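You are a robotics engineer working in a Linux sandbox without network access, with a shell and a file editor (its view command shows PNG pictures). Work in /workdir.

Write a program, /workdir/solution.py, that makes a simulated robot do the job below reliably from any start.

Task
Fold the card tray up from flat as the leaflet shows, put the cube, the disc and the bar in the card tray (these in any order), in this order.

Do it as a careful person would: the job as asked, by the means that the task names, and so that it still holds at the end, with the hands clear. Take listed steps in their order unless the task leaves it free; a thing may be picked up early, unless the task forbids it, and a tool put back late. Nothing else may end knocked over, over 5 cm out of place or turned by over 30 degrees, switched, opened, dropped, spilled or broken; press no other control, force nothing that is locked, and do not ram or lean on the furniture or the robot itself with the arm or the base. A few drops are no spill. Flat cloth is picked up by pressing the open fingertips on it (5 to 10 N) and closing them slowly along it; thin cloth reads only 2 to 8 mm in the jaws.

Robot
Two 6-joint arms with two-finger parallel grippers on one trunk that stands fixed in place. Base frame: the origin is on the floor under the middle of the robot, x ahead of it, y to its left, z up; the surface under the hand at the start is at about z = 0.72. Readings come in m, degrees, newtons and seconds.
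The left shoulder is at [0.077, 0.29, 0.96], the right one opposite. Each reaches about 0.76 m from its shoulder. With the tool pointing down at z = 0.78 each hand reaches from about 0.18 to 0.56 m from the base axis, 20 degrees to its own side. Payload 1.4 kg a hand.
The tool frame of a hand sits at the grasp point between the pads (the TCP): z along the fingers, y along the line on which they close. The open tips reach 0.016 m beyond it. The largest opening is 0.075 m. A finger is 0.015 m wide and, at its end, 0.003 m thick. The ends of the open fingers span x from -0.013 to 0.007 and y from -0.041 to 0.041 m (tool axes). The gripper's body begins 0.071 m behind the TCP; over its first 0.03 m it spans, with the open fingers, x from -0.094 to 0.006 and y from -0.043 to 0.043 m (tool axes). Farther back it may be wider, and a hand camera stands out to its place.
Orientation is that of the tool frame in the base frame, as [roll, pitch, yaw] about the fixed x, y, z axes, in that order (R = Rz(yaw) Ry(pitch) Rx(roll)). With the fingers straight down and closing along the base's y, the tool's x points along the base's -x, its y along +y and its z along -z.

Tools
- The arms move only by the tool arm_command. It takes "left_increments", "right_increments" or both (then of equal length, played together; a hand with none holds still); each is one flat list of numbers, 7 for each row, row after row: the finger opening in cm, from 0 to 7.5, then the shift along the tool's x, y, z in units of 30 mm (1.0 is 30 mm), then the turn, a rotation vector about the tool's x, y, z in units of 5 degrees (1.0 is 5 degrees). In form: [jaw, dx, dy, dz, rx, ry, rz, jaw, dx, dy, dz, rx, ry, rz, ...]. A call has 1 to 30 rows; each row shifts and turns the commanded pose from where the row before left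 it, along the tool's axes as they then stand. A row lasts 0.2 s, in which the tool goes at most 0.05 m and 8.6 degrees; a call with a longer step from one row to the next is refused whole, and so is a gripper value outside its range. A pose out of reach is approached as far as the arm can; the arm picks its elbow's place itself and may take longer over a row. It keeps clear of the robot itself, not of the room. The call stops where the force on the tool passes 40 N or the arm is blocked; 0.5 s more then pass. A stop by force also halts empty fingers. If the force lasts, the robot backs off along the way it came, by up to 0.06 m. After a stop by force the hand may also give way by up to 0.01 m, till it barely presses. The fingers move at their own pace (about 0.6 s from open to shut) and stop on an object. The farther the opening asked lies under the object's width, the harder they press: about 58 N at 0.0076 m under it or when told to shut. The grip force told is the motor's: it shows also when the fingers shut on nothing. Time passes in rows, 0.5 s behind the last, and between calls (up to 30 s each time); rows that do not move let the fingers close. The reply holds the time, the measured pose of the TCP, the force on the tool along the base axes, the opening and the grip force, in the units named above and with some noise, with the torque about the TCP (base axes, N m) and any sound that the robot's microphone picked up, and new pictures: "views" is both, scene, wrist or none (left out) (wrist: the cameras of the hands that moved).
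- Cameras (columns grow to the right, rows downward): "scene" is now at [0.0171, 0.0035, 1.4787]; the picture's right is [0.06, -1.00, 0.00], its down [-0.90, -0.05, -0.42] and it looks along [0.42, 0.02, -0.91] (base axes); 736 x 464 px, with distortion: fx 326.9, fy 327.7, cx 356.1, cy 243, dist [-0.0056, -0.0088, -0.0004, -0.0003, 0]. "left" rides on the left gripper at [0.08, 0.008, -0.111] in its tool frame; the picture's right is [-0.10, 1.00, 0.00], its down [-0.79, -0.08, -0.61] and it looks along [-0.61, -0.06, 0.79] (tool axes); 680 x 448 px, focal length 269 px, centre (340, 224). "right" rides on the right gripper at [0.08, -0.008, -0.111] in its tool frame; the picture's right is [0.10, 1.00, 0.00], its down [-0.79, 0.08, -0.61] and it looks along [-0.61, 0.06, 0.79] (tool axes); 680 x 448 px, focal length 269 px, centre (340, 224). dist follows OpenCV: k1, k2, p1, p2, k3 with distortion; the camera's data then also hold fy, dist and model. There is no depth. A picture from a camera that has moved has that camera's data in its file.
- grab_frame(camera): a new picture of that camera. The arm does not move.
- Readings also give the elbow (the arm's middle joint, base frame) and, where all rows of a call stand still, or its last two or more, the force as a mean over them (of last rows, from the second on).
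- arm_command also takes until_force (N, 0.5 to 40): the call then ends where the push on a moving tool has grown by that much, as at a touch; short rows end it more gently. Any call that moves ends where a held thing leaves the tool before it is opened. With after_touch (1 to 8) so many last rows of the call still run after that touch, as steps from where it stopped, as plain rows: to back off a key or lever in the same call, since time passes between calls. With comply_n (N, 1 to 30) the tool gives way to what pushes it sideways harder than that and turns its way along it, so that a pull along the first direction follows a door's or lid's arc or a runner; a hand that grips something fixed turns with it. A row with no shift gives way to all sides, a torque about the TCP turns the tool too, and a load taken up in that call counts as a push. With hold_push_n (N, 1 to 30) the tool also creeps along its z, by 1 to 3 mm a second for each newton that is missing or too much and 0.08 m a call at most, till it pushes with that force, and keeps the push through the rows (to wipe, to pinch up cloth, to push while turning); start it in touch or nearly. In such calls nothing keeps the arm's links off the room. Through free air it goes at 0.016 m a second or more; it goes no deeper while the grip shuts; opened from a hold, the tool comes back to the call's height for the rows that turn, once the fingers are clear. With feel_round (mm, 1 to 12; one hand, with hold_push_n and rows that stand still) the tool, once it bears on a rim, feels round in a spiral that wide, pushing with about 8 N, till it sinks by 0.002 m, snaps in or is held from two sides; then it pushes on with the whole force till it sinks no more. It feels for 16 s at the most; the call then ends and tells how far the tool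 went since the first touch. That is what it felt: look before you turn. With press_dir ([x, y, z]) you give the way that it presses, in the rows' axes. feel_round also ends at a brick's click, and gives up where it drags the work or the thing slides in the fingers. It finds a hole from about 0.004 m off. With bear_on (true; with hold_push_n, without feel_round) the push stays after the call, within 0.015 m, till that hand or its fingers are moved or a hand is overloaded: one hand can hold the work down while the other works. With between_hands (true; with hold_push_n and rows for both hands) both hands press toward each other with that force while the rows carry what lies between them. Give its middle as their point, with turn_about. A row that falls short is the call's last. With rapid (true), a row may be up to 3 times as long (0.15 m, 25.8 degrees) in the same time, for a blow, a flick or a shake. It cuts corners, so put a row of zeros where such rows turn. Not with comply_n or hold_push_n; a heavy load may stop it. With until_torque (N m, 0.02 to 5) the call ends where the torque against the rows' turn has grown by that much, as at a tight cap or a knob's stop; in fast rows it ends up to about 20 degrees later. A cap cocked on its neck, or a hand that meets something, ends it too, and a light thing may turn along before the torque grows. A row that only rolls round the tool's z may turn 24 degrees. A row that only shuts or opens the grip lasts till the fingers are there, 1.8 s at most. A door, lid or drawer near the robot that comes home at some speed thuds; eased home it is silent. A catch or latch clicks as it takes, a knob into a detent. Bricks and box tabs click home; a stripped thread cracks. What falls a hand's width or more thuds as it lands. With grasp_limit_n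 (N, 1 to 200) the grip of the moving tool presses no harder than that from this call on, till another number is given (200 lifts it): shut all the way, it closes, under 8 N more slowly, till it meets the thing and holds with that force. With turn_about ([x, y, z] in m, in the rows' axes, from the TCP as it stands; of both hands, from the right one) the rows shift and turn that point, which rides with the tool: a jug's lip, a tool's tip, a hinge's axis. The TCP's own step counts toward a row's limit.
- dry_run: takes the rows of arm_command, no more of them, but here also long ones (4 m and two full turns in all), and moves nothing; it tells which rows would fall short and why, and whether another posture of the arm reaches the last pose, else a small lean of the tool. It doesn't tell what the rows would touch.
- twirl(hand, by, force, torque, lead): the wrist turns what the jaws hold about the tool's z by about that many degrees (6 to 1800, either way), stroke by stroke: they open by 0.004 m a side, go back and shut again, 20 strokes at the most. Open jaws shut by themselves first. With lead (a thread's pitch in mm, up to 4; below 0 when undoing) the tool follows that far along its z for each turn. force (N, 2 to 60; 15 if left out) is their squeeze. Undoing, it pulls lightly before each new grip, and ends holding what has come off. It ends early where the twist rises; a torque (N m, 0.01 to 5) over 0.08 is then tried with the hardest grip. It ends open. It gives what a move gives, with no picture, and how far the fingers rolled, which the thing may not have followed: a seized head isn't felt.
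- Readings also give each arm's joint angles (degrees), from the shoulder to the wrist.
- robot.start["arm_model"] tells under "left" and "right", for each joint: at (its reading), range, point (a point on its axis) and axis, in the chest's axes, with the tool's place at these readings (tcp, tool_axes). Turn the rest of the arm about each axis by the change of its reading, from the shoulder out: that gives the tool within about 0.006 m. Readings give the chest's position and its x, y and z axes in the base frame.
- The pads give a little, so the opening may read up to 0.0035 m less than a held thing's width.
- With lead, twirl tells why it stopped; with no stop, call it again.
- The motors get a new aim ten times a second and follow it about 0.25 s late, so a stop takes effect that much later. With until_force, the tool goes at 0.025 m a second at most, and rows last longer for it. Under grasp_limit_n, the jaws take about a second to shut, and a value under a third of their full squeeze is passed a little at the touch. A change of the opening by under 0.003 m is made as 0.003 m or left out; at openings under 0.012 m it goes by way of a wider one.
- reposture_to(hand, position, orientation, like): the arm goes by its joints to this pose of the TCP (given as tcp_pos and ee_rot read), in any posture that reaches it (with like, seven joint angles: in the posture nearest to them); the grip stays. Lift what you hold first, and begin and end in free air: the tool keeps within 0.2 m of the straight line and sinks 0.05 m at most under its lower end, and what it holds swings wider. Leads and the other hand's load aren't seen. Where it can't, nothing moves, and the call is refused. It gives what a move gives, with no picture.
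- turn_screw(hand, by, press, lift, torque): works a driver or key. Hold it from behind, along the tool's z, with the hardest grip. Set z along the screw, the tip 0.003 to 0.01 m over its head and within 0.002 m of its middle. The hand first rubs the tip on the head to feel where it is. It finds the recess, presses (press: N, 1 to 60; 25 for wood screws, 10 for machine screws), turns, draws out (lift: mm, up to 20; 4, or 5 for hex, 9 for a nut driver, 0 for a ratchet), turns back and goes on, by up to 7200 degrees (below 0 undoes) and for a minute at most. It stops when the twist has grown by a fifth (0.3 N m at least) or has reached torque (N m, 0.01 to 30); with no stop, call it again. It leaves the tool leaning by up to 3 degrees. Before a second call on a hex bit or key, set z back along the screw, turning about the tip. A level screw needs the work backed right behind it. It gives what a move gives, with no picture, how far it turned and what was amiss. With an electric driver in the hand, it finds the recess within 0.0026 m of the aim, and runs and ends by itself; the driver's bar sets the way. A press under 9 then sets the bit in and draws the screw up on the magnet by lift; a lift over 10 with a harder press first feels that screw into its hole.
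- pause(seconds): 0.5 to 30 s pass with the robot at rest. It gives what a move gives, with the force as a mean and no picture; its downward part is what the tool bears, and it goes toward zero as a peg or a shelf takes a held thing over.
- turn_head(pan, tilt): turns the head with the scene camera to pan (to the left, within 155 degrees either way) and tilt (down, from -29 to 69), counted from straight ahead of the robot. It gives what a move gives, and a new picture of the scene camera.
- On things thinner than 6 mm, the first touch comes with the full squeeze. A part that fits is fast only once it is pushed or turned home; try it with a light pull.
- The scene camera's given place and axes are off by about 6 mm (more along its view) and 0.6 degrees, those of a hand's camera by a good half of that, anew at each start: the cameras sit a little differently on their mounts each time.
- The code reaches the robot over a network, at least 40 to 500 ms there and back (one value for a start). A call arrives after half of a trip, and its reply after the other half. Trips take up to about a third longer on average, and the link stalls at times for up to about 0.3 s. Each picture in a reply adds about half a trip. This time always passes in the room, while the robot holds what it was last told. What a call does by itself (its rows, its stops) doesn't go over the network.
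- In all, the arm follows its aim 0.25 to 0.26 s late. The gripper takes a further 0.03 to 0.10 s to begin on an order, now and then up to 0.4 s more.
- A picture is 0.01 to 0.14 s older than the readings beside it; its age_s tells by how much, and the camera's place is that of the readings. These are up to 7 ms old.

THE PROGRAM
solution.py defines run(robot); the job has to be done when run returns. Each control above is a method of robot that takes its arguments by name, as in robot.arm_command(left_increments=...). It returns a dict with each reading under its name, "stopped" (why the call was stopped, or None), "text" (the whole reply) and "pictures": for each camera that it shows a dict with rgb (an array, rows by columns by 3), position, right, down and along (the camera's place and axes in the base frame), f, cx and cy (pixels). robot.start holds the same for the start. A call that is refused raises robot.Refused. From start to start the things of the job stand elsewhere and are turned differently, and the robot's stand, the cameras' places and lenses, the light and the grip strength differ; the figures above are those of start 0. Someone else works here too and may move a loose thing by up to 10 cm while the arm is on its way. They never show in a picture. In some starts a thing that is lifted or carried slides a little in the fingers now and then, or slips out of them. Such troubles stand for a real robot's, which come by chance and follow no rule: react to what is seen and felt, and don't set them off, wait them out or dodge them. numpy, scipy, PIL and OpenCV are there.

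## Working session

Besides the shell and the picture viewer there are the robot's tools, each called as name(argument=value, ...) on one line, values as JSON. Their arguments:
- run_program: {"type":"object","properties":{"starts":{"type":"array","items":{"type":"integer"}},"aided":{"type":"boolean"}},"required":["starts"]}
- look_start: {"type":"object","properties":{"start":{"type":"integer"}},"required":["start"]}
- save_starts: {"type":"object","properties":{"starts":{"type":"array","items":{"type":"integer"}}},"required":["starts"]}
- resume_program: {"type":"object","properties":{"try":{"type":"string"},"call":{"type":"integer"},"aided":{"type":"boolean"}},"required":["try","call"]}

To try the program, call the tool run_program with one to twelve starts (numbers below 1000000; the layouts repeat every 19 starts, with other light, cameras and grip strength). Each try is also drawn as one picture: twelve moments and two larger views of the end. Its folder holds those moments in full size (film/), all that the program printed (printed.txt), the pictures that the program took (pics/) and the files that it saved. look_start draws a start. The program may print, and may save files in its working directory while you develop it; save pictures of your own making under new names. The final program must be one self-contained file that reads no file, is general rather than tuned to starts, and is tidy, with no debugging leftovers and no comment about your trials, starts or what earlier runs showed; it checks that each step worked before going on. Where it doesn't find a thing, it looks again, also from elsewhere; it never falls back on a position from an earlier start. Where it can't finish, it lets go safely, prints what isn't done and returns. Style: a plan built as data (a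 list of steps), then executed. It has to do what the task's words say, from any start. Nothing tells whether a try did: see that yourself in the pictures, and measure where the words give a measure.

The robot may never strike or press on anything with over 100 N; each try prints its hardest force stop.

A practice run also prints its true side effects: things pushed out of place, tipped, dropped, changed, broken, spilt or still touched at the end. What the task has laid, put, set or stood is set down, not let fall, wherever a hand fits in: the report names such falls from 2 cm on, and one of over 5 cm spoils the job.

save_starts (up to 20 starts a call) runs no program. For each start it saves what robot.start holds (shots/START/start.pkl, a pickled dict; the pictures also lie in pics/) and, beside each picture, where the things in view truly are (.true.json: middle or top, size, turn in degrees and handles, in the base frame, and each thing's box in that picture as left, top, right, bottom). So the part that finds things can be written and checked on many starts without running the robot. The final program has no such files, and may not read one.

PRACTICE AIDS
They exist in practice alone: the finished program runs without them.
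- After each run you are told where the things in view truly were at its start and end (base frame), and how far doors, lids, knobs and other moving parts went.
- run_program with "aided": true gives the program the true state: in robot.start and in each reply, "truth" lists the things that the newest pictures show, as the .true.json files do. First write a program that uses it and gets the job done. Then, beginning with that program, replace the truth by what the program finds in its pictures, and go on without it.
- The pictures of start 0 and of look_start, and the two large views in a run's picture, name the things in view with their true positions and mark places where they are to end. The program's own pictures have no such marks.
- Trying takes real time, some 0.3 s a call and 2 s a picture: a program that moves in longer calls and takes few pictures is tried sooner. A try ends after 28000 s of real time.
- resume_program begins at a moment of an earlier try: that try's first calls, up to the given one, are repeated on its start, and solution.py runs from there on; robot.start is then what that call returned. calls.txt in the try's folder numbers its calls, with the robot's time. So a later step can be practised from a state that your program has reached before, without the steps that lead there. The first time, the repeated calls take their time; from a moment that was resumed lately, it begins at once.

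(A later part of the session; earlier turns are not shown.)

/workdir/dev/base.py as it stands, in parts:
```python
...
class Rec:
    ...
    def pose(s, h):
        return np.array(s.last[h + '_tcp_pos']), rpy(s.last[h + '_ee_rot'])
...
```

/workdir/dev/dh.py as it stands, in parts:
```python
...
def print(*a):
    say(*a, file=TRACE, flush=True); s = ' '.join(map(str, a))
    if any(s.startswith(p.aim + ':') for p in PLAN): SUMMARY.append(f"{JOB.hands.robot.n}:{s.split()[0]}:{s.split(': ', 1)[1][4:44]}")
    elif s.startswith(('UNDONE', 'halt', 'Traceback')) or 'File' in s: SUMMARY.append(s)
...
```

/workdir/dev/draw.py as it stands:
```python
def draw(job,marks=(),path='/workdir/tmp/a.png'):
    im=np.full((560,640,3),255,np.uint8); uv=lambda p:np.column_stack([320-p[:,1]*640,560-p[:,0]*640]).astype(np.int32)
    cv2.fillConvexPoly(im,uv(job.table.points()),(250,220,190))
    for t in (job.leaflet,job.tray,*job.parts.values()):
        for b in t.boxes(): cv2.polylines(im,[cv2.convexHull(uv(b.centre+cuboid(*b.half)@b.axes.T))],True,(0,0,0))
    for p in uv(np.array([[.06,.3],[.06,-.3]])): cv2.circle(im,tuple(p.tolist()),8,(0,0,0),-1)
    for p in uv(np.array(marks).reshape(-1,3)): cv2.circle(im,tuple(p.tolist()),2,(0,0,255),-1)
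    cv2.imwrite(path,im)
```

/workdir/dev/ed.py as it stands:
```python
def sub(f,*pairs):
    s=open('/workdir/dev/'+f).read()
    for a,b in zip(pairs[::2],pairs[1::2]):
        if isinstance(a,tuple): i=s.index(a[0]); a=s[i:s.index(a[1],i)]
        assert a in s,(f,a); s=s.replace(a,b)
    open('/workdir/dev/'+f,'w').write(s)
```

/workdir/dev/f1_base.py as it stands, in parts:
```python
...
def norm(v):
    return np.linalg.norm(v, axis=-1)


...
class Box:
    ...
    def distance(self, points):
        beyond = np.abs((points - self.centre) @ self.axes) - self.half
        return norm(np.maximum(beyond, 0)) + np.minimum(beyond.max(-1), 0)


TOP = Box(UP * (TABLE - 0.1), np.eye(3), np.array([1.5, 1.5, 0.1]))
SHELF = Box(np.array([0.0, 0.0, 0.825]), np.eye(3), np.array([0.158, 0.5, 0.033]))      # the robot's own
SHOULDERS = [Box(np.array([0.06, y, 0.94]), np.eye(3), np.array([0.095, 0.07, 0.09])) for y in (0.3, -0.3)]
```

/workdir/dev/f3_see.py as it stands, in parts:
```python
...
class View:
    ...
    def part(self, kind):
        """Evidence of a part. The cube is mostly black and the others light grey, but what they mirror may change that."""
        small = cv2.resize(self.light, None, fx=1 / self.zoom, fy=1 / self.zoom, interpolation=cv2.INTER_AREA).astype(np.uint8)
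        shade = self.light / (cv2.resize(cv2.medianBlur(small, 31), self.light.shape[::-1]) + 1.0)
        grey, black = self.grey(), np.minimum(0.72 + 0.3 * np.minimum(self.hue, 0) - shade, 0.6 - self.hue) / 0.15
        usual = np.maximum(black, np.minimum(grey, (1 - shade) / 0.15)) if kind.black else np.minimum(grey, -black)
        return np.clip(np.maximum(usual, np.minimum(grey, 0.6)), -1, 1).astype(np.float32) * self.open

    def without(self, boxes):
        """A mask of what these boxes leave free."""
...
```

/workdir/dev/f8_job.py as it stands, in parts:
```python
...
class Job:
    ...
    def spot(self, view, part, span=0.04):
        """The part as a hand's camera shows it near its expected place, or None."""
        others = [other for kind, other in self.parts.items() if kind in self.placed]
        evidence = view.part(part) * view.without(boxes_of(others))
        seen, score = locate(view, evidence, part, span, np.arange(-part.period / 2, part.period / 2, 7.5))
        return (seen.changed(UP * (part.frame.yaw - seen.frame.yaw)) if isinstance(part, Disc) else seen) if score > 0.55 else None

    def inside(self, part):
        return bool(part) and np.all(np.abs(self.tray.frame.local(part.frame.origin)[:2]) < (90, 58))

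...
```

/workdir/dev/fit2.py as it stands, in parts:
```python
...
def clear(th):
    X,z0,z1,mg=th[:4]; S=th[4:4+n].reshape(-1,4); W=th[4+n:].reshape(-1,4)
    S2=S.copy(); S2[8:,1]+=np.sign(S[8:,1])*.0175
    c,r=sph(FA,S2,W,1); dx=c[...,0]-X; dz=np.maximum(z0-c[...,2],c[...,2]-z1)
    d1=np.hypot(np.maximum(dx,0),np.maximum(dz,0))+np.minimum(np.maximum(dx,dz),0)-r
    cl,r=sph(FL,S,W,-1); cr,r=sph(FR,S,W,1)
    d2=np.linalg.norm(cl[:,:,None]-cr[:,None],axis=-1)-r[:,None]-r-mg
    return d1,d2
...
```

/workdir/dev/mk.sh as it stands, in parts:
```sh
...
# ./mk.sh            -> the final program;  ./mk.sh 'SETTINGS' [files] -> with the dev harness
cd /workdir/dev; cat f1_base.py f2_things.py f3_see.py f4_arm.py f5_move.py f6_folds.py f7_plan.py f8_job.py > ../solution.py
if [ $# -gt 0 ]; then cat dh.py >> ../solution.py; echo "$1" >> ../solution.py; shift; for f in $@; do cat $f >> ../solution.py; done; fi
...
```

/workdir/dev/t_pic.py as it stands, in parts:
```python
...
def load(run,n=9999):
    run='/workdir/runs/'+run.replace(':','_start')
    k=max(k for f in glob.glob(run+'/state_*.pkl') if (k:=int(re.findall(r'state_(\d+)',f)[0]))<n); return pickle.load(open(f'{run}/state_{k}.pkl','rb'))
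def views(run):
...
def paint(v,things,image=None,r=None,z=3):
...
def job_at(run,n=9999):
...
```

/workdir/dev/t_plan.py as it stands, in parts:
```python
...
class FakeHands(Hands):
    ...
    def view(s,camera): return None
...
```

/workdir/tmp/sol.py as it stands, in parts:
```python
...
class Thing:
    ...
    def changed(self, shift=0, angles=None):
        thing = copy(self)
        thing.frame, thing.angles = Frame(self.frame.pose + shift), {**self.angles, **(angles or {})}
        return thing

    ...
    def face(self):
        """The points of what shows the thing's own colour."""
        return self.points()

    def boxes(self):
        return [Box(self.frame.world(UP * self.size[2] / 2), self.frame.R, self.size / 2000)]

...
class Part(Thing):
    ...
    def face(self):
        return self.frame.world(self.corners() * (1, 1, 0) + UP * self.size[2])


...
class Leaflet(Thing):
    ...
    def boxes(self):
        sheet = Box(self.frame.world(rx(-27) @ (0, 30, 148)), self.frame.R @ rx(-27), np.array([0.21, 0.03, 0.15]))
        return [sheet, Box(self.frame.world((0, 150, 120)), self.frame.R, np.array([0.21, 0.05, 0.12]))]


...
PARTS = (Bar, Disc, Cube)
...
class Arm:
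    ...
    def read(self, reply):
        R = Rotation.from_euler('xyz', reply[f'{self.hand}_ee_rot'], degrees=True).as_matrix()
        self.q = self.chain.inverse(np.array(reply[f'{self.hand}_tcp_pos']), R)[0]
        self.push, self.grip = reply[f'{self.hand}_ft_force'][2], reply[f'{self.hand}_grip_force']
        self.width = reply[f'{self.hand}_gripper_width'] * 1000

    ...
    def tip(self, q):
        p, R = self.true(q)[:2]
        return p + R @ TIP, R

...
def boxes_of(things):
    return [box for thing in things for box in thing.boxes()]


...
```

```bash
cd /workdir/runs; cut -c1-220 083_start44/trace.txt | grep -v "^[0-9]* t[0-9]* stand\|^FAKE tray\|not where it was"; echo ======; cut -c1-220 083_start48/trace.txt | grep -v "^[0-9]* t[0-9]* stand\|^FAKE tray\|not where it was"
```

```text
6 t11 find q1.00 (0.410,-0.051,-149) err [6.  0.3] 0 bar [ 2. -1.]0 disc [-0.2  0.1]-1 cube [-1.  -3.1]3
42 t91 learn q1.00 (0.410,-0.051,-149) err [5.9 0.3] 0 bar [ 2. -1.]0 disc [-1.1 -0.4]-4 cube [-2.3 -4. ]-2
learn where the hands truly are: the blank was moved meanwhile
78 t166 learn q1.00 (0.410,-0.051,-149) err [6.  0.3] 0 bar [ 2.2 -1. ]0 disc [-0.  -0.4]-4 cube [-0.3 -2.9]6
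learn where the hands truly are: the blank was moved meanwhile
114 t243 learn q1.00 (0.406,-0.049,-149) err [2.5 1.9] -0 bar [-0.7  0.1]0 disc [-1.4  0.5]-3 cube [-2.7 -2.7]-7
   [260] right hand out of reach, approached as far as the arm can: row 17 (row 17: the arm would meet the other arm; short by 0.01 m and 1.0 degrees)
stand the long walls up: the right arm was held up: out of reach
301 t754 crease r11@289 q0.98 (0.412,-0.057,-150) err [3.  1.5] -1 w+ 87/86 e-+ -9/-8 e++ -8/-8 
316 t818 crease r11@303 q0.99 (0.408,-0.056,-150) err [2.8 2.2] 0 w- 85/86 w+ 79/78 e-- -7/-8 e+- -8/-8 
328 t841 crease r7@318 q0.99 (0.410,-0.060,-149) err [2.4 2.1] -0 w+ 87/86 
351 t928 swing r2@330 l13@337 q0.99 (0.411,-0.059,-150) err [2.  1.6] 0 e-- 90/90 e++ -5/-8 
363 t962 swing r11@353 q0.99 (0.412,-0.065,-90) err [1.7 0.7] 0 e++ -8/-8 
387 t1047 swing l2@365 r13@371 q0.78 (0.413,-0.066,-89) err [2.7 1.6] 1 e++ 90/90 
406 t1126 swing l2@389 r13@393 q0.81 (0.413,-0.068,-90) err [2.4 1.3] 0 w- 89/87 e+- 90/91 
415 t1158 swing q0.99 (0.413,-0.067,-90) err [1.6 2. ] 0 
438 t1242 swing r2@417 l13@422 q0.98 (0.413,-0.068,-90) err [2.2 1.4] 0 w- 86/87 e-+ 90/91 
450 t1276 roll r12@440 q0.88 (0.413,-0.066,-90) err [1.4 2.1] 0 w- 89/85 o+ 30/29 
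459 t1313 roll q1.00 (0.415,-0.066,-90) err [3.2 2.4] 0 w- 87/85 w+ 89/87 
   [473] heard: click, click
488 t1391 roll l2@461 r40@467 q0.99 (0.416,-0.070,-90) err [1.9 0.5] 0 w- 90/88 o+ 90/90 t+ 90/92 i+ 90/87 
500 t1425 roll l12@490 q1.00 (0.418,-0.069,-89) err [4.5 2.1] 0 w- 90/91 o- 29/29 
   [517] heard: click, click
535 t1515 roll r2@502 l40@511 q1.00 (0.414,-0.071,-88) err [2.5 2.6] 0 w+ 90/89 o- 90/90 t- 90/93 i- 90/87 
FAKE bar [ -5.6 -65.1   5.9]
537 t1523 put  (0.414,-0.071,-88) err [2.5 2.6] 0 disc [-1.8  0.2]-2 cube [-2.7 -2.7]-7
put the bar in the tray: the bar cannot be reached
557 t1566 put l14@544 l4@552 q1.00 (0.412,-0.072,-88) err [0.  1.7] 0 disc [-3.2 -0.3]-6 cube [-6.5 -3.2]13 bar* [1.2 1.1]-1
569 t1594 put l12@559 l4@564 q1.00 (0.412,-0.072,-88) err [0.  1.6] 0 cube [-6.5 -3.2]13 bar* [1.2 1.1]-1 disc* [-0.8 -3.2]-6
583 t1624 put l11@573 l4@578 q1.00 (0.412,-0.072,-88) err [0.  1.7] 0 bar* [1.2 1.1]-1 disc* [-0.8 -3.1]-6 cube* [2.8 2.6]0
585 t1624 see q1.00 (0.412,-0.072,-88) err [0.1 1.6] 0 
UNDONE [] clicks {('locked', 1): 2, ('locked', -1): 2}
======
6 t12 find q0.99 (0.382,-0.102,-132) err [-1.9 -0.4] -0 bar [-5.1 -4.9]-2 disc [-6.8 -6.2]6 cube [-14.6  -4.8]-1
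42 t88 learn q0.99 (0.382,-0.102,-132) err [-2.  -0.5] -0 bar [-5.1 -4.9]-2 disc [-5.7 -6.3]2 cube [-14.6  -4.8]-1
learn where the hands truly are: the blank was moved meanwhile
78 t159 learn q0.99 (0.382,-0.102,-132) err [-2.  -0.5] -0 bar [-5.1 -4.9]-2 disc [-5.7 -6.3]2 cube [-15.2  -4. ]5
learn where the hands truly are: the blank was moved meanwhile
114 t232 learn q0.99 (0.379,-0.101,-132) err [-5.  1.] -0 bar [-7.4 -2.3]-2 disc [-7.1 -4. ]5 cube [-16.2  -2.4]-2
   [201] stopped in row 1 (right hand): the force on the tool passed its limit at 40 N (the readings are from after the stop); the commanded pose is now the me
stand the long walls up: the right arm was held up: stopped in row 1 (right hand): the force on the tool passed its limit at 40 N (the readings are from after the stop); the commanded pose is now the measured one
329 t833 crease r11@318 q0.99 (0.372,-0.101,-133) err [-3.5  0.4] -1 w- 68/70 w+ 88/87 e-+ -9/-10 e++ -9/-10 
338 t860 crease q0.96 (0.371,-0.101,-133) err [-4.4  0.2] -1 
353 t925 crease r11@340 q0.96 (0.368,-0.098,-133) err [-4.2  1.1] -0 w- 83/85 w+ 84/82 
374 t1007 swing r2@355 l13@361 q0.98 (0.368,-0.098,-133) err [-3.7  0.2] -0 e-- 90/90 
383 t1032 swing q0.98 (0.369,-0.098,-133) err [-3.4  0. ] -0 
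394 t1063 swing r9@385 q0.98 (0.368,-0.140,-103) err [-4.8  1.2] -0 
418 t1148 swing l2@396 r13@404 q0.98 (0.368,-0.141,-104) err [-4.7  0.4] -1 w+ 88/88 e++ 90/90 
441 t1233 swing l2@420 r13@426 q0.98 (0.368,-0.141,-104) err [-5.7  0.7] -1 e+- 90/90 
454 t1277 swing r16@443 q0.95 (0.448,-0.077,86) err [-5.2 -0.3] 0 
462 t1300 swing q0.96 (0.448,-0.076,86) err [-5.3  0.9] 0 
482 t1379 swing l2@464 r13@469 q0.99 (0.448,-0.077,86) err [-5.1  0.7] -0 e-+ 90/91 
496 t1413 roll l12@484 q0.70 (0.449,-0.077,85) err [-5.1 -0.6] 0 o+ 23/22 
504 t1438 roll q0.93 (0.449,-0.076,85) err [-4.5  0.1] -0 w+ 85/85 t+ -10/-0 i+ 3/0 
513 t1468 roll q0.98 (0.449,-0.077,85) err [-4.6 -0.5] 0 
   [531] heard: click, click
559 t1576 roll r2@515 l40@521 q0.92 (0.451,-0.071,85) err [-4.   3.5] -0 w- 90/88 w+ 90/88 e-+ 90/86 o+ 90/90 t+ 90/92 i+ 90/87 
573 t1611 roll r12@561 q0.98 (0.451,-0.074,84) err [-4.   0.3] -1 w+ 90/91 o- 30/29 
   [588] heard: click, click
604 t1689 roll l2@575 r40@582 q1.00 (0.454,-0.075,86) err [-3.6 -0.1] -0 e-+ 90/90 o- 90/90 t- 90/92 i- 90/87 
618 t1724 put l10@608 l11@612 q1.00 (0.453,-0.075,86) err [-5.  -0.4] -0 disc [-7.1 -4. ]5 cube [-16.2  -2.4]-2 bar [-6.5 -2.4]-3
634 t1757 put l10@622 l4@629 q1.00 (0.453,-0.075,86) err [-5.  -0.4] -0 disc [-6.7 -3.8]-4 cube [-16.2  -2.4]-2 bar* [-3.1  5.2]1
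649 t1790 put l8@638 l4@644 q1.00 (0.453,-0.075,86) err [-5.  -0.4] -0 cube [-16.2  -2.4]-2 bar* [-3.1  5.3]1 disc [-6.6 -2.5]-2
FAKE disc [-16.8  13.   16.2]
663 t1821 put l9@653 l4@658 q1.00 (0.451,-0.074,85) err [-5.5 -0.3] -1 cube [-16.2  -2.4]-2 bar* [-3.5  5.4]0 disc* [-8.7  2.6]-2
679 t1855 put r10@667 r4@674 q1.00 (0.451,-0.074,86) err [-5.4 -0.4] -0 bar* [-3.5  5.2]1 disc* [-8.7  2.5]-1 cube [ 0.7 -1.2]-17
FAKE cube [  5.2  86.6 -17.2]
681 t1866 put  (0.451,-0.074,86) err [-5.4 -0.4] -0 bar* [-3.5  5.2]1 disc* [-8.7  2.5]-1
put the cube in the tray: the cube is not to be seen
701 t1911 put r5@691 r4@696 q1.00 (0.449,-0.075,86) err [-7.1 -1.1] -0 bar* [-5.1  4.6]1 disc* [-10.3   1.8]-1 cube* [-5.9 -0.2]-0
703 t1911 see q1.00 (0.449,-0.075,85) err [-7.1 -1.1] -1 
UNDONE [] clicks {('locked', 1): 2, ('locked', -1): 2}
```

```bash
cd /workdir/dev; cat t_moved.py; python t_moved.py 083; python - <<'E'
exec(open('t_pic.py').read())
G=pickle.load(open('/workdir/runs/083_start41/log.pkl','rb'))
for n,name,kw,o in G:
    if n>=612 and o.get('pictures'): print(n,kw,[(t['name'],t['centre']) for t in o['truth'] if t['name']=='cube'])
V=views('083:41'); print([ (n,V[n].camera) for n in V if n>612])
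E
```

```text
"""dev: every change of a part's true place, with the call at which it was first seen"""
import pickle,glob,sys,numpy as np
for run in sorted(sum([glob.glob(f'/workdir/runs/{a}*') for a in sys.argv[1:]],[])):
    last={}; out=[]
    for n,name,kw,o in pickle.load(open(run+'/log.pkl','rb')):
        for t in o.get('truth',[]) if o.get('pictures') else []:
            if t['name'] in ('cube','disc','bar','leaflet'):
                c=np.array(t['centre']); k=t['name']
                if k in last and np.linalg.norm(c-last[k])>0.003 and last[k][2]<0.75 and c[2]<0.75: out.append(f"{n}:{k[0]}{np.linalg.norm(c-last[k])*1000:.0f}")
                last[k]=c
    print(run[14:],' '.join(out))
083_start41 590:d164 636:c174 647:c69
083_start44 
083_start47 
083_start48 647:d141
613 {'camera': 'scene'} [('cube', [0.636, 0.042, 0.736])]
615 {'camera': 'left'} [('cube', [0.636, 0.042, 0.736])]
622 {'camera': 'left'} [('cube', [0.437, -0.057, 0.799])]
625 {'camera': 'left'} [('cube', [0.439, -0.062, 0.739])]
627 {'camera': 'scene'} [('cube', [0.439, -0.062, 0.739])]
629 {'camera': 'right'} [('cube', [0.439, -0.062, 0.739])]
631 {'camera': 'right'} [('cube', [0.439, -0.062, 0.739])]
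636 {'camera': 'right'} [('cube', [0.459, -0.235, 0.736])]
638 {'camera': 'scene'} [('cube', [0.459, -0.235, 0.736])]
640 {'camera': 'right'} [('cube', [0.459, -0.235, 0.736])]
644 {'pan': 0, 'tilt': 52} [('cube', [0.459, -0.235, 0.736])]
645 {'camera': 'scene'} [('cube', [0.459, -0.235, 0.736])]
647 {'camera': 'right'} [('cube', [0.395, -0.26, 0.736])]
651 {'pan': -12, 'tilt': 58} [('cube', [0.395, -0.26, 0.736])]
652 {'camera': 'scene'} [('cube', [0.395, -0.26, 0.736])]
654 {'camera': 'right'} [('cube', [0.395, -0.26, 0.736])]
656 {'camera': 'scene'} [('cube', [0.395, -0.26, 0.736])]
657 {'camera': 'scene'} [('cube', [0.395, -0.26, 0.736])]
659 {'camera': 'right'} [('cube', [0.395, -0.26, 0.736])]
661 {'camera': 'right'} [('cube', [0.395, -0.26, 0.736])]
666 {'camera': 'right'} [('cube', [0.43, -0.166, 0.804])]
669 {'camera': 'right'} [('cube', [0.427, -0.165, 0.759])]
671 {'camera': 'scene'} [('cube', [0.427, -0.165, 0.759])]
672 {'camera': 'scene'} [('cube', [0.427, -0.165, 0.759])]
673 {'camera': 'scene'} [('cube', [0.427, -0.165, 0.759])]
[(613, 'scene'), (615, 'left'), (622, 'left'), (625, 'left'), (627, 'scene'), (629, 'right'), (631, 'right'), (636, 'right'), (638, 'scene'), (640, 'right'), (644, 'scene'), (645, 'scene'), (647, 'right'), (651, 'scene'), (652, 'scene'), (654, 'right'), (656, 'scene'), (657, 'scene'), (659, 'right'), (661, 'right'), (666, 'right'), (669, 'right'), (671, 'scene'), (672, 'scene'), (673, 'scene')]
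```

```bash
cd /workdir/dev; ls /workdir/runs/083_start41 | grep -v "fit_\|state_"; python lg.py 083:41 639 650; python - <<'E'
exec(open('t_pic.py').read())
V=views('083:41')
def true(v,k):
    t=v.truth[k.name]; return k((*t['centre'][:2],t['yaw']+90))
rows=[]
for n in (625,629,647,657):
    v=V[n](); c=true(v,Cube); r=60 if n!=657 else 30; z=3 if n!=657 else 6
    rows.append(np.vstack([paint(v,[c],None,r,z),paint(v,[c],v.part(Cube),r,z)]))
cv2.imwrite('/workdir/tmp/a.png',np.hstack(rows))
E
```

```text
calls.txt
film
film.png
log.pkl
pics
printed.txt
solution.py
trace.txt
639 r 15 tip [-195.6   11.2   78.1] h-157 t0 r0 F [-0.5 -0.2  2.8] jaw 57/57.0 g0  
641 r 5 tip [-196.8    8.7   80.2] h-159 t0 r1 F [-0.  -0.8 -2.7] jaw 71/71.1 g0  
642 r 5 tip [-196.9    8.5  133.1] h-159 t0 r1 F [ 0.2 -1.2 -2.7] jaw 71/71.1 g0  
643 r 15 tip [-295.2  179.9  243.6] h-107 t12 r0 F [ 1.4  0.5 -0.2] jaw 75/75.0 g0  
646 r 19 tip [-121.9  -39.4   77.6] h-173 t0 r0 F [0.4 0.5 1. ] jaw 57/57.0 g0  
648 r 5 tip [-122.3  -41.2   78.3] h-174 t0 r0 F [-0.7  1.7 -2.1] jaw 71/71.1 g0  
649 r 5 tip [-122.8  -42.4  132.9] h-174 t0 r1 F [-0.  -0.5 -3.8] jaw 71/71.1 g0  
650 r 18 tip [-294.6  179.1  243.7] h-107 t12 r0 F [ 0.3 -2.4  2.5] jaw 75/75.0 g0  
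```

View /workdir/tmp/a.png

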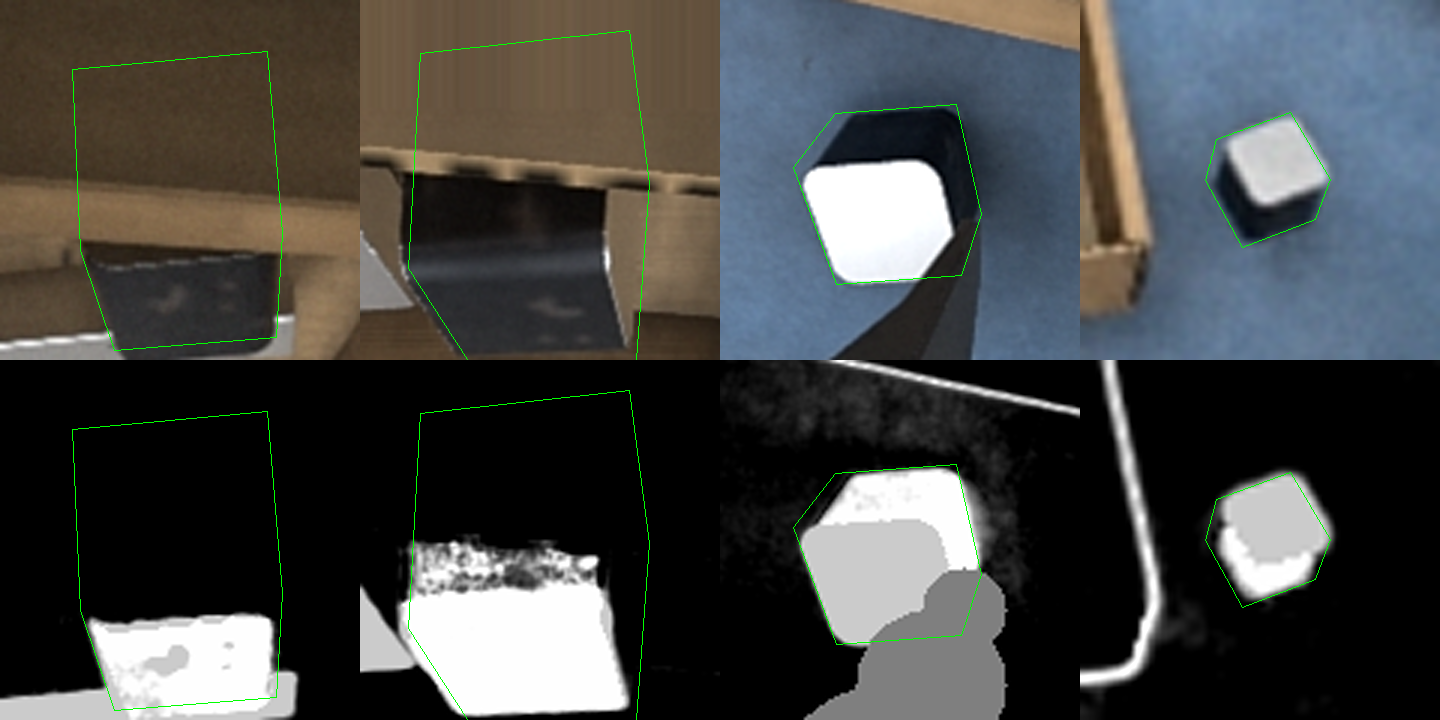

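```bash
cd /workdir/dev; cat t_parts2.py; cat f4_arm.py
```

```text
"""dev: find_parts on scene pictures and spot on hand pictures of aided runs, against the truth"""
exec(open('/workdir/dev/t_pic.py').read())
import time
SC=[]; _locate=locate
def locate(*a):
    o=_locate(*a); SC.append(o); return o
for run in sys.argv[2:]:
    V=views(run); G={n:o for n,_,_,o in pickle.load(open('/workdir/runs/'+run.replace(':','_start')+'/log.pkl','rb'))}
    states=sorted(int(re.findall(r'state_(\d+)',f)[0]) for f in glob.glob('/workdir/runs/'+run.replace(':','_start')+'/state_*.pkl')); out=[]
    truth=lambda n,k:next((t for t in G[n].get('truth',[]) if t['name']==k.name),None)
    if sys.argv[1]=='scene':
        for n in [states[1],states[len(states)//2],*states[-4:-1]]:
            if n not in V or V[n].camera!='scene': continue
            job=job_at(run,n+1); off=job.tray.frame.pose[:2]-job.d['known']['card tray']['centre'][:2]; job.parts={}; SC.clear(); job.find_parts(V[n]())
            for k in PARTS:
                if k in job.placed: continue
                t=truth(n,k); p=job.parts.get(k); sc=[s for q,s in SC if q is p]
                out.append(f"{k.name[0]}"+('-' if not p else f"{norm(p.frame.pose[:2]-off-t['centre'][:2])*1000:.0f}/{sc[0]*100:.0f}" if t else '?'))
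            out.append('|')
    else:
        for n in V:
            c=V[n].camera
            if c=='scene' or n<states[-8]: continue
            job=job_at(run,n); off=job.tray.frame.pose[:2]-job.d['known']['card tray']['centre'][:2]; v=None
            for k in PARTS:
                t=truth(n,k)
                if not t or k in job.placed or t['centre'][2]>0.745: continue
                v=v or V[n](); arm=job.hands.cameras[c]
                if norm(arm.tip(v.q)[0]-t['centre'])>0.1: continue
                P=k((*t['centre'][:2]+off,t['yaw']+90*(k is Bar))); SC.clear(); s=job.spot(v,P)
                out.append(f"{k.name[0]}{'*'*bool(job.inside(P))}{norm(SC[0][0].frame.pose[:2]-P.frame.pose[:2])*1000:.0f}/{SC[0][1]*100:.0f}")
    print(run,' '.join(out),flush=True)
# ---------------------------------------------------------------------------------------------------- the arms

OPEN = 75.0
TIP = np.array([0.005, 0.0, 0.016])                 # between the points of the fingers, in tool axes
# Balls (x, y, z, radius) that cover the left hand, in tool axes: the finger on its +y side, shut, and its body.
FINGER = np.array([(0.001, 0.003, 0.011, 0.004), (-0.005, 0.006, -0.004, 0.009), (-0.015, 0.008, -0.025, 0.016),
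                   (-0.027, 0.008, -0.046, 0.022)])
BODY = np.array([(0.087, 0.008, -0.122, 0.019), (0.045, 0, -0.125, 0.014), (-0.044, 0, -0.09, 0.04),
                 (-0.044, 0, -0.13, 0.04), (-0.044, 0, -0.18, 0.04),
                 *[(x, y, -0.066, 0.012) for x in (-0.005, -0.045, -0.085) for y in (-0.053, 0.053)]])
WRIST = np.array([(0, 0, -0.071, 0.05), (-0.067, 0, 0, 0.038)])
RADII = np.concatenate([FINGER[:, 3], FINGER[:, 3], BODY[:, 3], WRIST[:, 3], [0.045] * 3])
FINGERS = 2 * len(FINGER)
SWING = {'left': (-90, 4), 'right': (-45, 90)}      # the arms stay in front of the robot
PARKED = {'left': np.array([-10.0, -22, 122, 68, 90, 0]), 'right': np.array([-25.0, -22, 122, 68, 90, 0])}


class Chain:
    """The six joints of an arm, sized from the model that the robot gives. Takes one pose or arrays of them."""
    USED = [0, 1, 3, 4, 5, 6]

    def __init__(self, start, hand):
        model, chest = start['arm_model'][hand], UP * round(start['chest position'][2], 3)
        sense = np.array([np.sign(model['axis'][0][2]), 1, 1, 1, 1, 1])
        q = np.array(model['at'])[self.USED] * sense
        self.range = np.sort(np.array(model['range'])[self.USED] * sense[:, None])
        self.range[0] = SWING[hand]
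        points = np.array(model['point'])[self.USED] + chest
        self.foot = np.array([*points[0, :2], points[1, 2]])
        shoulder, elbow, wrist, centre = (points[1:5] - self.foot) @ rz(q[0])
        self.out, self.upper, self.fore = shoulder[0], norm(elbow - shoulder), norm(wrist - elbow)
        self.bend = atan2(*(wrist - elbow)[::2]) - q[1] - q[2]
        self.drop, self.hand = (centre - wrist) @ ry(q[1:4].sum())[:, 2], np.zeros(3)
        self.hand = np.array(model['tool_axes']) @ (model['tcp'] + chest - self.forward(q)[0])

    def forward(self, q):
        """The TCP, the tool's axes, the places of shoulder, elbow, wrist and wrist centre, and the wrist's axes."""
        q = np.moveaxis(q, -1, 0)
        swing = rz(q[0])
        places = [self.foot + self.out * swing[..., 0]]
        for length, angle in ((self.upper, q[1]), (self.fore, q[1] + q[2] + self.bend), (self.drop, q[1:4].sum(0))):
            link = swing @ ry(angle)
            places.append(places[-1] + length * link[..., 2])
        R = link @ rx(q[4] - 90) @ rz(q[5])
        return places[-1] + R @ self.hand, R, np.stack(places, -2), link

    def inverse(self, p, R):
        """The joint angles for a pose, and a measure of the reach that is left (below 0: out of reach)."""
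        centre = p - R @ self.hand - self.foot
        swing = atan2(centre[..., 1], centre[..., 0])
        M = rz(-swing) @ R
        pitch = atan2(M[..., 0, 2], M[..., 2, 2]) % 360
        r = norm(centre[..., :2]) - self.out - self.drop * sin(pitch)
        z = centre[..., 2] - self.drop * cos(pitch)
        stretch = (r * r + z * z - self.upper ** 2 - self.fore ** 2) / (2 * self.upper * self.fore)
        elbow = np.degrees(np.arccos(np.clip(stretch, -1, 1)))
        lift = atan2(r, z) - atan2(self.fore * sin(elbow), self.upper + self.fore * cos(elbow))
        q = np.stack([swing, lift, elbow - self.bend, pitch - lift - elbow + self.bend,
                      np.degrees(np.arccos(np.clip(M[..., 1, 2], -1, 1))), atan2(M[..., 1, 0], M[..., 1, 1])], -1)
        return q, (1 - stretch) * 120

    def sag_torques(self, q):
        """What the arm's weight puts on its second to fifth joint."""
        _, R, places, link = self.forward(q)
        centres = np.concatenate([(places[..., 1:, :] + places[..., :-1, :]) / 2,
                                  places[..., 3:, :] + 0.11 * R[..., None, :, 2]], -2)
        borne = np.triu(np.ones((4, 4))) * (15, 10, 8, 7)
        levers = borne @ centres - borne.sum(1)[:, None] * places
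        axes = link.swapaxes(-1, -2)[..., [1, 1, 1, 0], :]
        return axes[..., 1] * levers[..., 0] - axes[..., 0] * levers[..., 1]


class Arm:
    """Turns an arm's readings into true poses, and true poses into aims.

    Its errors are the joints' offsets, the shift and tilt of its foot, the sag of four joints, and the shift and turn of
    its camera.
    """
    USUAL = np.concatenate([np.zeros(11), [0.04, 0.08, 0.5, 0.5], np.zeros(6)])
    SPREAD = np.array([1.5] * 3 + [2.5] * 3 + [0.005] * 3 + [0.8] * 2 + [0.04, 0.08, 0.4, 0.5] + [0.004] * 3 + [0.35] * 3)

    def __init__(self, start, hand):
        self.hand, self.chain, self.errors = hand, Chain(start, hand), self.USUAL
        self.body = BODY[:, :3] * (1, 1 if hand == 'left' else -1, 1)
        self.read(start)
        self.halt()
        self.jaw, self.tally = min(self.width, OPEN), np.zeros(101)
        self.lens = self.view(start['pictures'][hand]).mount

    def read(self, reply):
        R = Rotation.from_euler('xyz', reply[f'{self.hand}_ee_rot'], degrees=True).as_matrix()
        self.q = self.chain.inverse(np.array(reply[f'{self.hand}_tcp_pos']), R)[0]
        self.push, self.grip = reply[f'{self.hand}_ft_force'][2], reply[f'{self.hand}_grip_force']
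        self.width = reply[f'{self.hand}_gripper_width'] * 1000

    def halt(self):
        """Notes that the robot holds the arm where it is. What it is told otherwise is the aim, plus slack and lead."""
        self.aim = self.told = self.q
        self.slack = self.lead = np.zeros(6)

    def joint_errors(self, errors, torques):
        return errors[:6] + (errors[11:15] * torques) @ np.eye(6)[1:5]

    def true(self, q, errors=None, torques=None):
        """What the chain gives, where it truly is at these joint readings."""
        errors = self.errors if errors is None else errors
        bent = self.joint_errors(errors, self.chain.sag_torques(q) if torques is None else torques)
        p, R, places, link = self.chain.forward(q + bent)
        tilt, foot = rot([*errors[9:11], 0]), self.chain.foot
        return (p - foot) @ tilt.T + foot + errors[6:9], tilt @ R, (places - foot) @ tilt.T + foot + errors[6:9], tilt @ link

    def solve(self, p, R):
        """The joint aims for true poses of the TCP, and the degrees that they have to spare."""
        tilt, foot = rot([*self.errors[9:11], 0]), self.chain.foot
        q, spare = self.chain.inverse((p - foot - self.errors[6:9]) @ tilt + foot, tilt.T @ R)
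        q = q - self.joint_errors(self.errors, self.chain.sag_torques(q))
        return q, np.minimum(spare, self.spare(q))

    def spare(self, q):
        return np.minimum(q - self.chain.range[:, 0], self.chain.range[:, 1] - q).min(-1)

    def tip(self, q):
        p, R = self.true(q)[:2]
        return p + R @ TIP, R

    def balls(self, q, jaw):
        """The centres of the balls that cover hand and forearm."""
        p, R, places, link = self.true(q)
        finger = FINGER[:, :3] + np.multiply.outer(jaw, [(0, 0.0005, 0)])
        hand = [p[..., None, :] + part @ R.swapaxes(-1, -2) for part in (finger, finger * (1, -1, 1), self.body)]
        wrist = places[..., 3:, :] + WRIST[:, :3] @ link.swapaxes(-1, -2)
        forearm = np.array([(3, 0), (2, 1), (1, 2)]) / 3 @ places[..., 1:3, :]
        return np.concatenate([*hand, wrist, forearm], -2)

    def room(self, q, jaw, boxes, others=None):
        """How many mm the arm keeps from the robot, from boxes and from the other arm's balls; 0 if its hand touches the table."""
        balls = self.balls(q, jaw)
        gaps = [(balls[..., FINGERS:, 2] - RADII[FINGERS:]).min(-1) > TABLE - 0.001]
        gaps += [(box.distance(balls) - RADII).min(-1) - 0.01 for box in (SHELF, *SHOULDERS)]
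        gaps += [(box.distance(balls) - RADII).min(-1) for box in boxes]
        if others is not None:
            gaps.append((norm(balls[..., None, :] - others[..., None, :, :]) - RADII - RADII[:, None]).min((-1, -2)) - 0.012)
        return np.min(gaps, 0) * 1000

    def view(self, picture):
        """A view of the hand's camera, from where that camera truly is."""
        view, (p, R) = View(picture, self.tally), self.chain.forward(self.q)[:2]
        view.q, view.torques, view.width = self.q, self.chain.sag_torques(self.q), self.width
        view.mount = R.T @ (view.pos - p), R.T @ view.R
        view.pos, view.R = self.camera(view, self.errors)
        return view

    @staticmethod
    def mount(view, errors):
        return view.mount[0] + errors[15:18], rot(errors[18:21]) @ view.mount[1]

    def camera(self, view, errors):
        p, R = self.true(view.q, errors, view.torques)[:2]
        pos, axes = self.mount(view, errors)
        return p + R @ pos, R @ axes

    def fingertips(self, view, errors):
        """Where the hand's camera should see the points of the fingers."""
        return view.project(np.array([TIP + (0, side * (view.width / 2000 + 0.0025), 0) for side in SIGNS]), *self.mount(view, errors))


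class Head:
    """The scene camera. Its errors are a shift and a turn."""
    USUAL, SPREAD = np.zeros(6), np.array([0.005, 0.005, 0.008, 0.5, 0.5, 0.5])

    def __init__(self):
        self.errors, self.tally = self.USUAL, np.zeros(101)

    def view(self, picture):
        view = View(picture, self.tally)
        view.mount = view.pos, view.R
        view.pos, view.R = self.camera(view, self.errors)
        return view

    @staticmethod
    def camera(view, errors):
        return view.mount[0] + errors[:3], rot(errors[3:]) @ view.mount[1]


def calibrate(edges, tips, tray):
    """Fits the errors of arms and head, and the blank's place, to edges (carrier, view, trace) and fingertips (arm, view, pixels).

    Gives the blank and how many pixels the edges of each view still miss it by.
    """
    carriers = list(dict.fromkeys(carrier for carrier, _, _ in edges))
    ends = np.cumsum([3] + [len(carrier.USUAL) for carrier in carriers])

    def unpack(x):
        shift, *parts = np.split(x, ends[:-1])
        return {c: c.USUAL + c.SPREAD * part for c, part in zip(carriers, parts)}, tray.changed(shift * (0.02, 0.02, 2))

    def edge_misses(errors, moved):
        points = moved.points()
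        return [((view.project(weights @ points, *carrier.camera(view, errors[carrier])) - seen) * normals).sum(1)
                for carrier, view, (weights, seen, normals, _) in edges]

    def misses(x):
        errors, moved = unpack(x)
        fingers = [5 * (arm.fingertips(view, errors[arm]) - seen).ravel() for arm, view, seen in tips if arm in errors]
        return np.concatenate([5 * m / (1 + m * m / 4) ** 0.25 / len(m) ** 0.5 for m in edge_misses(errors, moved)] + fingers + [x])

    errors, moved = unpack(least_squares(misses, np.zeros(ends[-1]), method='lm', max_nfev=14 * ends[-1], ftol=1e-4).x)
    for carrier in carriers:
        carrier.errors = errors[carrier]
    return moved, np.array([np.median(np.abs(m)) for m in edge_misses(errors, moved)])
```

```bash
cd /workdir/dev; python - <<'E'
from ed import sub
sub('f8_job.py', '''        """The part as a hand's camera shows it near its expected place, or None."""
        others = [other for kind, other in self.parts.items() if kind in self.placed]
        evidence = view.part(part) * view.without(boxes_of(others))
''', '''        """The part as a view shows it near its expected place, or None."""
        others = [self.parts[kind] for kind in self.placed - {type(part)}]
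        walls = [box for box in self.tray.boxes()[1:] if box.divides(view.pos, part.face().mean(0))]
        evidence = view.part(part) * view.without(boxes_of(others) + walls)
''')
sub('f1_base.py', '''        return norm(np.maximum(beyond, 0)) + np.minimum(beyond.max(-1), 0)
''', '''        return norm(np.maximum(beyond, 0)) + np.minimum(beyond.max(-1), 0)

    def divides(self, a, b):
        """Whether two points lie on different sides of this flat box."""
        return np.prod((np.array([a, b]) - self.centre) @ self.axes[:, 2]) < 0
''')
E
cat > t_inside.py <<'E'
"""dev: spot inside the tray, on scene and hand pictures, against the truth"""
exec(open('/workdir/dev/t_pic.py').read())
SC=[]; _locate=locate
def locate(*a):
    o=_locate(*a); SC.append(o); return o
for run in sys.argv[1:]:
    V=views(run); G={n:o for n,_,_,o in pickle.load(open('/workdir/runs/'+run.replace(':','_start')+'/log.pkl','rb'))}
    states=sorted(int(re.findall(r'state_(\d+)',f)[0]) for f in glob.glob('/workdir/runs/'+run.replace(':','_start')+'/state_*.pkl')); out={'scene':[],'hand':[],'neg':[]}
    known={}
    for n in V:
        known.update({t['name']:t for t in G[n].get('truth',[])})
        if n<states[-8]: continue
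        job=job_at(run,n+1)
        if len([m for m in job.tray.marks if m[0]=='locked'])<2 or norm(job.tray.frame.pose[:2]-known['card tray']['centre'][:2])>0.012: continue
        off=job.tray.frame.pose[:2]-known['card tray']['centre'][:2]; v=V[n](); c=V[n].camera
        true={k:k((*known[k.name]['centre'][:2]+off,known[k.name]['yaw']+90*(k is Bar))) for k in PARTS}
        if any(known[k.name]['centre'][2]>0.745 for k in PARTS): continue
        job.placed={k for k in PARTS if job.inside(true[k])}; job.parts={k:true[k] for k in job.placed}
        for k in PARTS:
            if k in job.placed:
                if c!='scene' and norm(job.hands.cameras[c].tip(v.q)[0]-true[k].frame.origin)>0.09: continue
                SC.clear(); job.spot(v,true[k].changed((.004,-.004,0))); out['scene' if c=='scene' else 'hand'].append(f"{k.name[0]}{norm(SC[0][0].frame.pose[:2]-true[k].frame.pose[:2])*1000:.0f}/{SC[0][1]*100:.0f}")
            elif c=='scene':
                SC.clear(); job.spot(v,k(job.tray.frame.pose),0.09); out['neg'].append(f"{k.name[0]}{SC[0][1]*100:.0f}"+'o'*(not job.inside(SC[0][0])))
    print(run,' | '.join(k+' '+' '.join(v[-7:]) for k,v in out.items()),flush=True)
E
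ls ../runs | tail -32 | tr '\n' ' '; (python t_inside.py 082:33 082:34 082:36 082:37 083:41 083:44 > /tmp/o1 &  python t_inside.py 082:19 082:21 082:30 082:27 083:48 > /tmp/o2; wait); cat /tmp/o1 /tmp/o2
```

```text
077_start1 077_start2 077_start3 077_start4 078_start1 078_start12 078_start16 078_start3 078_start4 078_start5 079_start1 079_start10 079_start11 079_start13 079_start6 079_start7 079_start8 079_start9 080_start11 081_start11 082_start19 082_start21 082_start27 082_start30 082_start33 082_start34 082_start36 082_start37 083_start41 083_start44 083_start47 083_start48 082:33 scene b0/79 b1/81 b1/80 d0/83 b1/80 d1/83 c4/79 | hand b1/88 b5/92 d6/75 c4/86 | neg d38 c40o d37 c39o d37 c40o c42
082:34 scene d1/85 b0/85 d0/86 c2/66 b0/86 d1/86 c3/73 | hand b2/88 b1/92 d1/88 c2/75 b3/70 c0/69 c2/81 | neg d31 c36o d32 c37o d32 c37o c41
082:36 scene b1/87 b1/76 d1/78 b1/76 d1/77 c2/79 | hand b3/88 b1/67 d1/68 c3/84 | neg c35o b39o d29 c34o d28 c34o c38
082:37 scene b1/86 d1/86 b1/86 d1/86 b1/84 d1/86 c2/69 | hand b1/90 b3/77 d5/73 b2/65 c1/75 | neg c40o d35 c40o d36 c40o c41 c41
083:41 scene d2/87 b2/86 d3/86 b2/86 d1/87 b2/86 d1/87 | hand d1/89 b5/46 c16/35 | neg c39o c42 c41 c42 c42 c40 c40
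083:44 scene c2/71 b1/85 d1/87 c2/71 b1/85 d1/87 c2/71 | hand b3/88 b3/64 d5/87 c3/83 | neg c38o b40o d35o c39o d34 c38o c42
082:19 scene c2/70 b1/87 d1/89 c0/70 b1/87 d1/89 c1/70 | hand b2/90 c2/72 c2/71 | neg c37
082:21 scene b0/86 b1/86 b1/87 d1/88 b1/87 d1/88 c0/78 | hand b3/79 b1/90 d2/91 c3/91 | neg d31 c38o d32 c38o d32 c38o c42
082:30 scene b1/88 b1/88 b1/88 d1/87 b1/88 d1/87 c3/78 | hand b1/91 b2/88 d3/89 c3/84 | neg d30 c37o d31o c36o d30o c36o c40
082:27 scene b3/88 b1/79 d2/78 b0/73 d3/78 c1/78 | hand b3/91 b7/71 d9/81 c2/82 | neg c38o b41o d33 c37o d33 c37o c37o
083:48 scene c0/74 b1/85 d1/86 c0/74 b1/85 d1/86 c0/74 | hand b5/85 d5/88 b2/46 c62/44 c3/82 b3/58 c1/74 | neg d36 c40o d36 c40o d36 c40o c42
```

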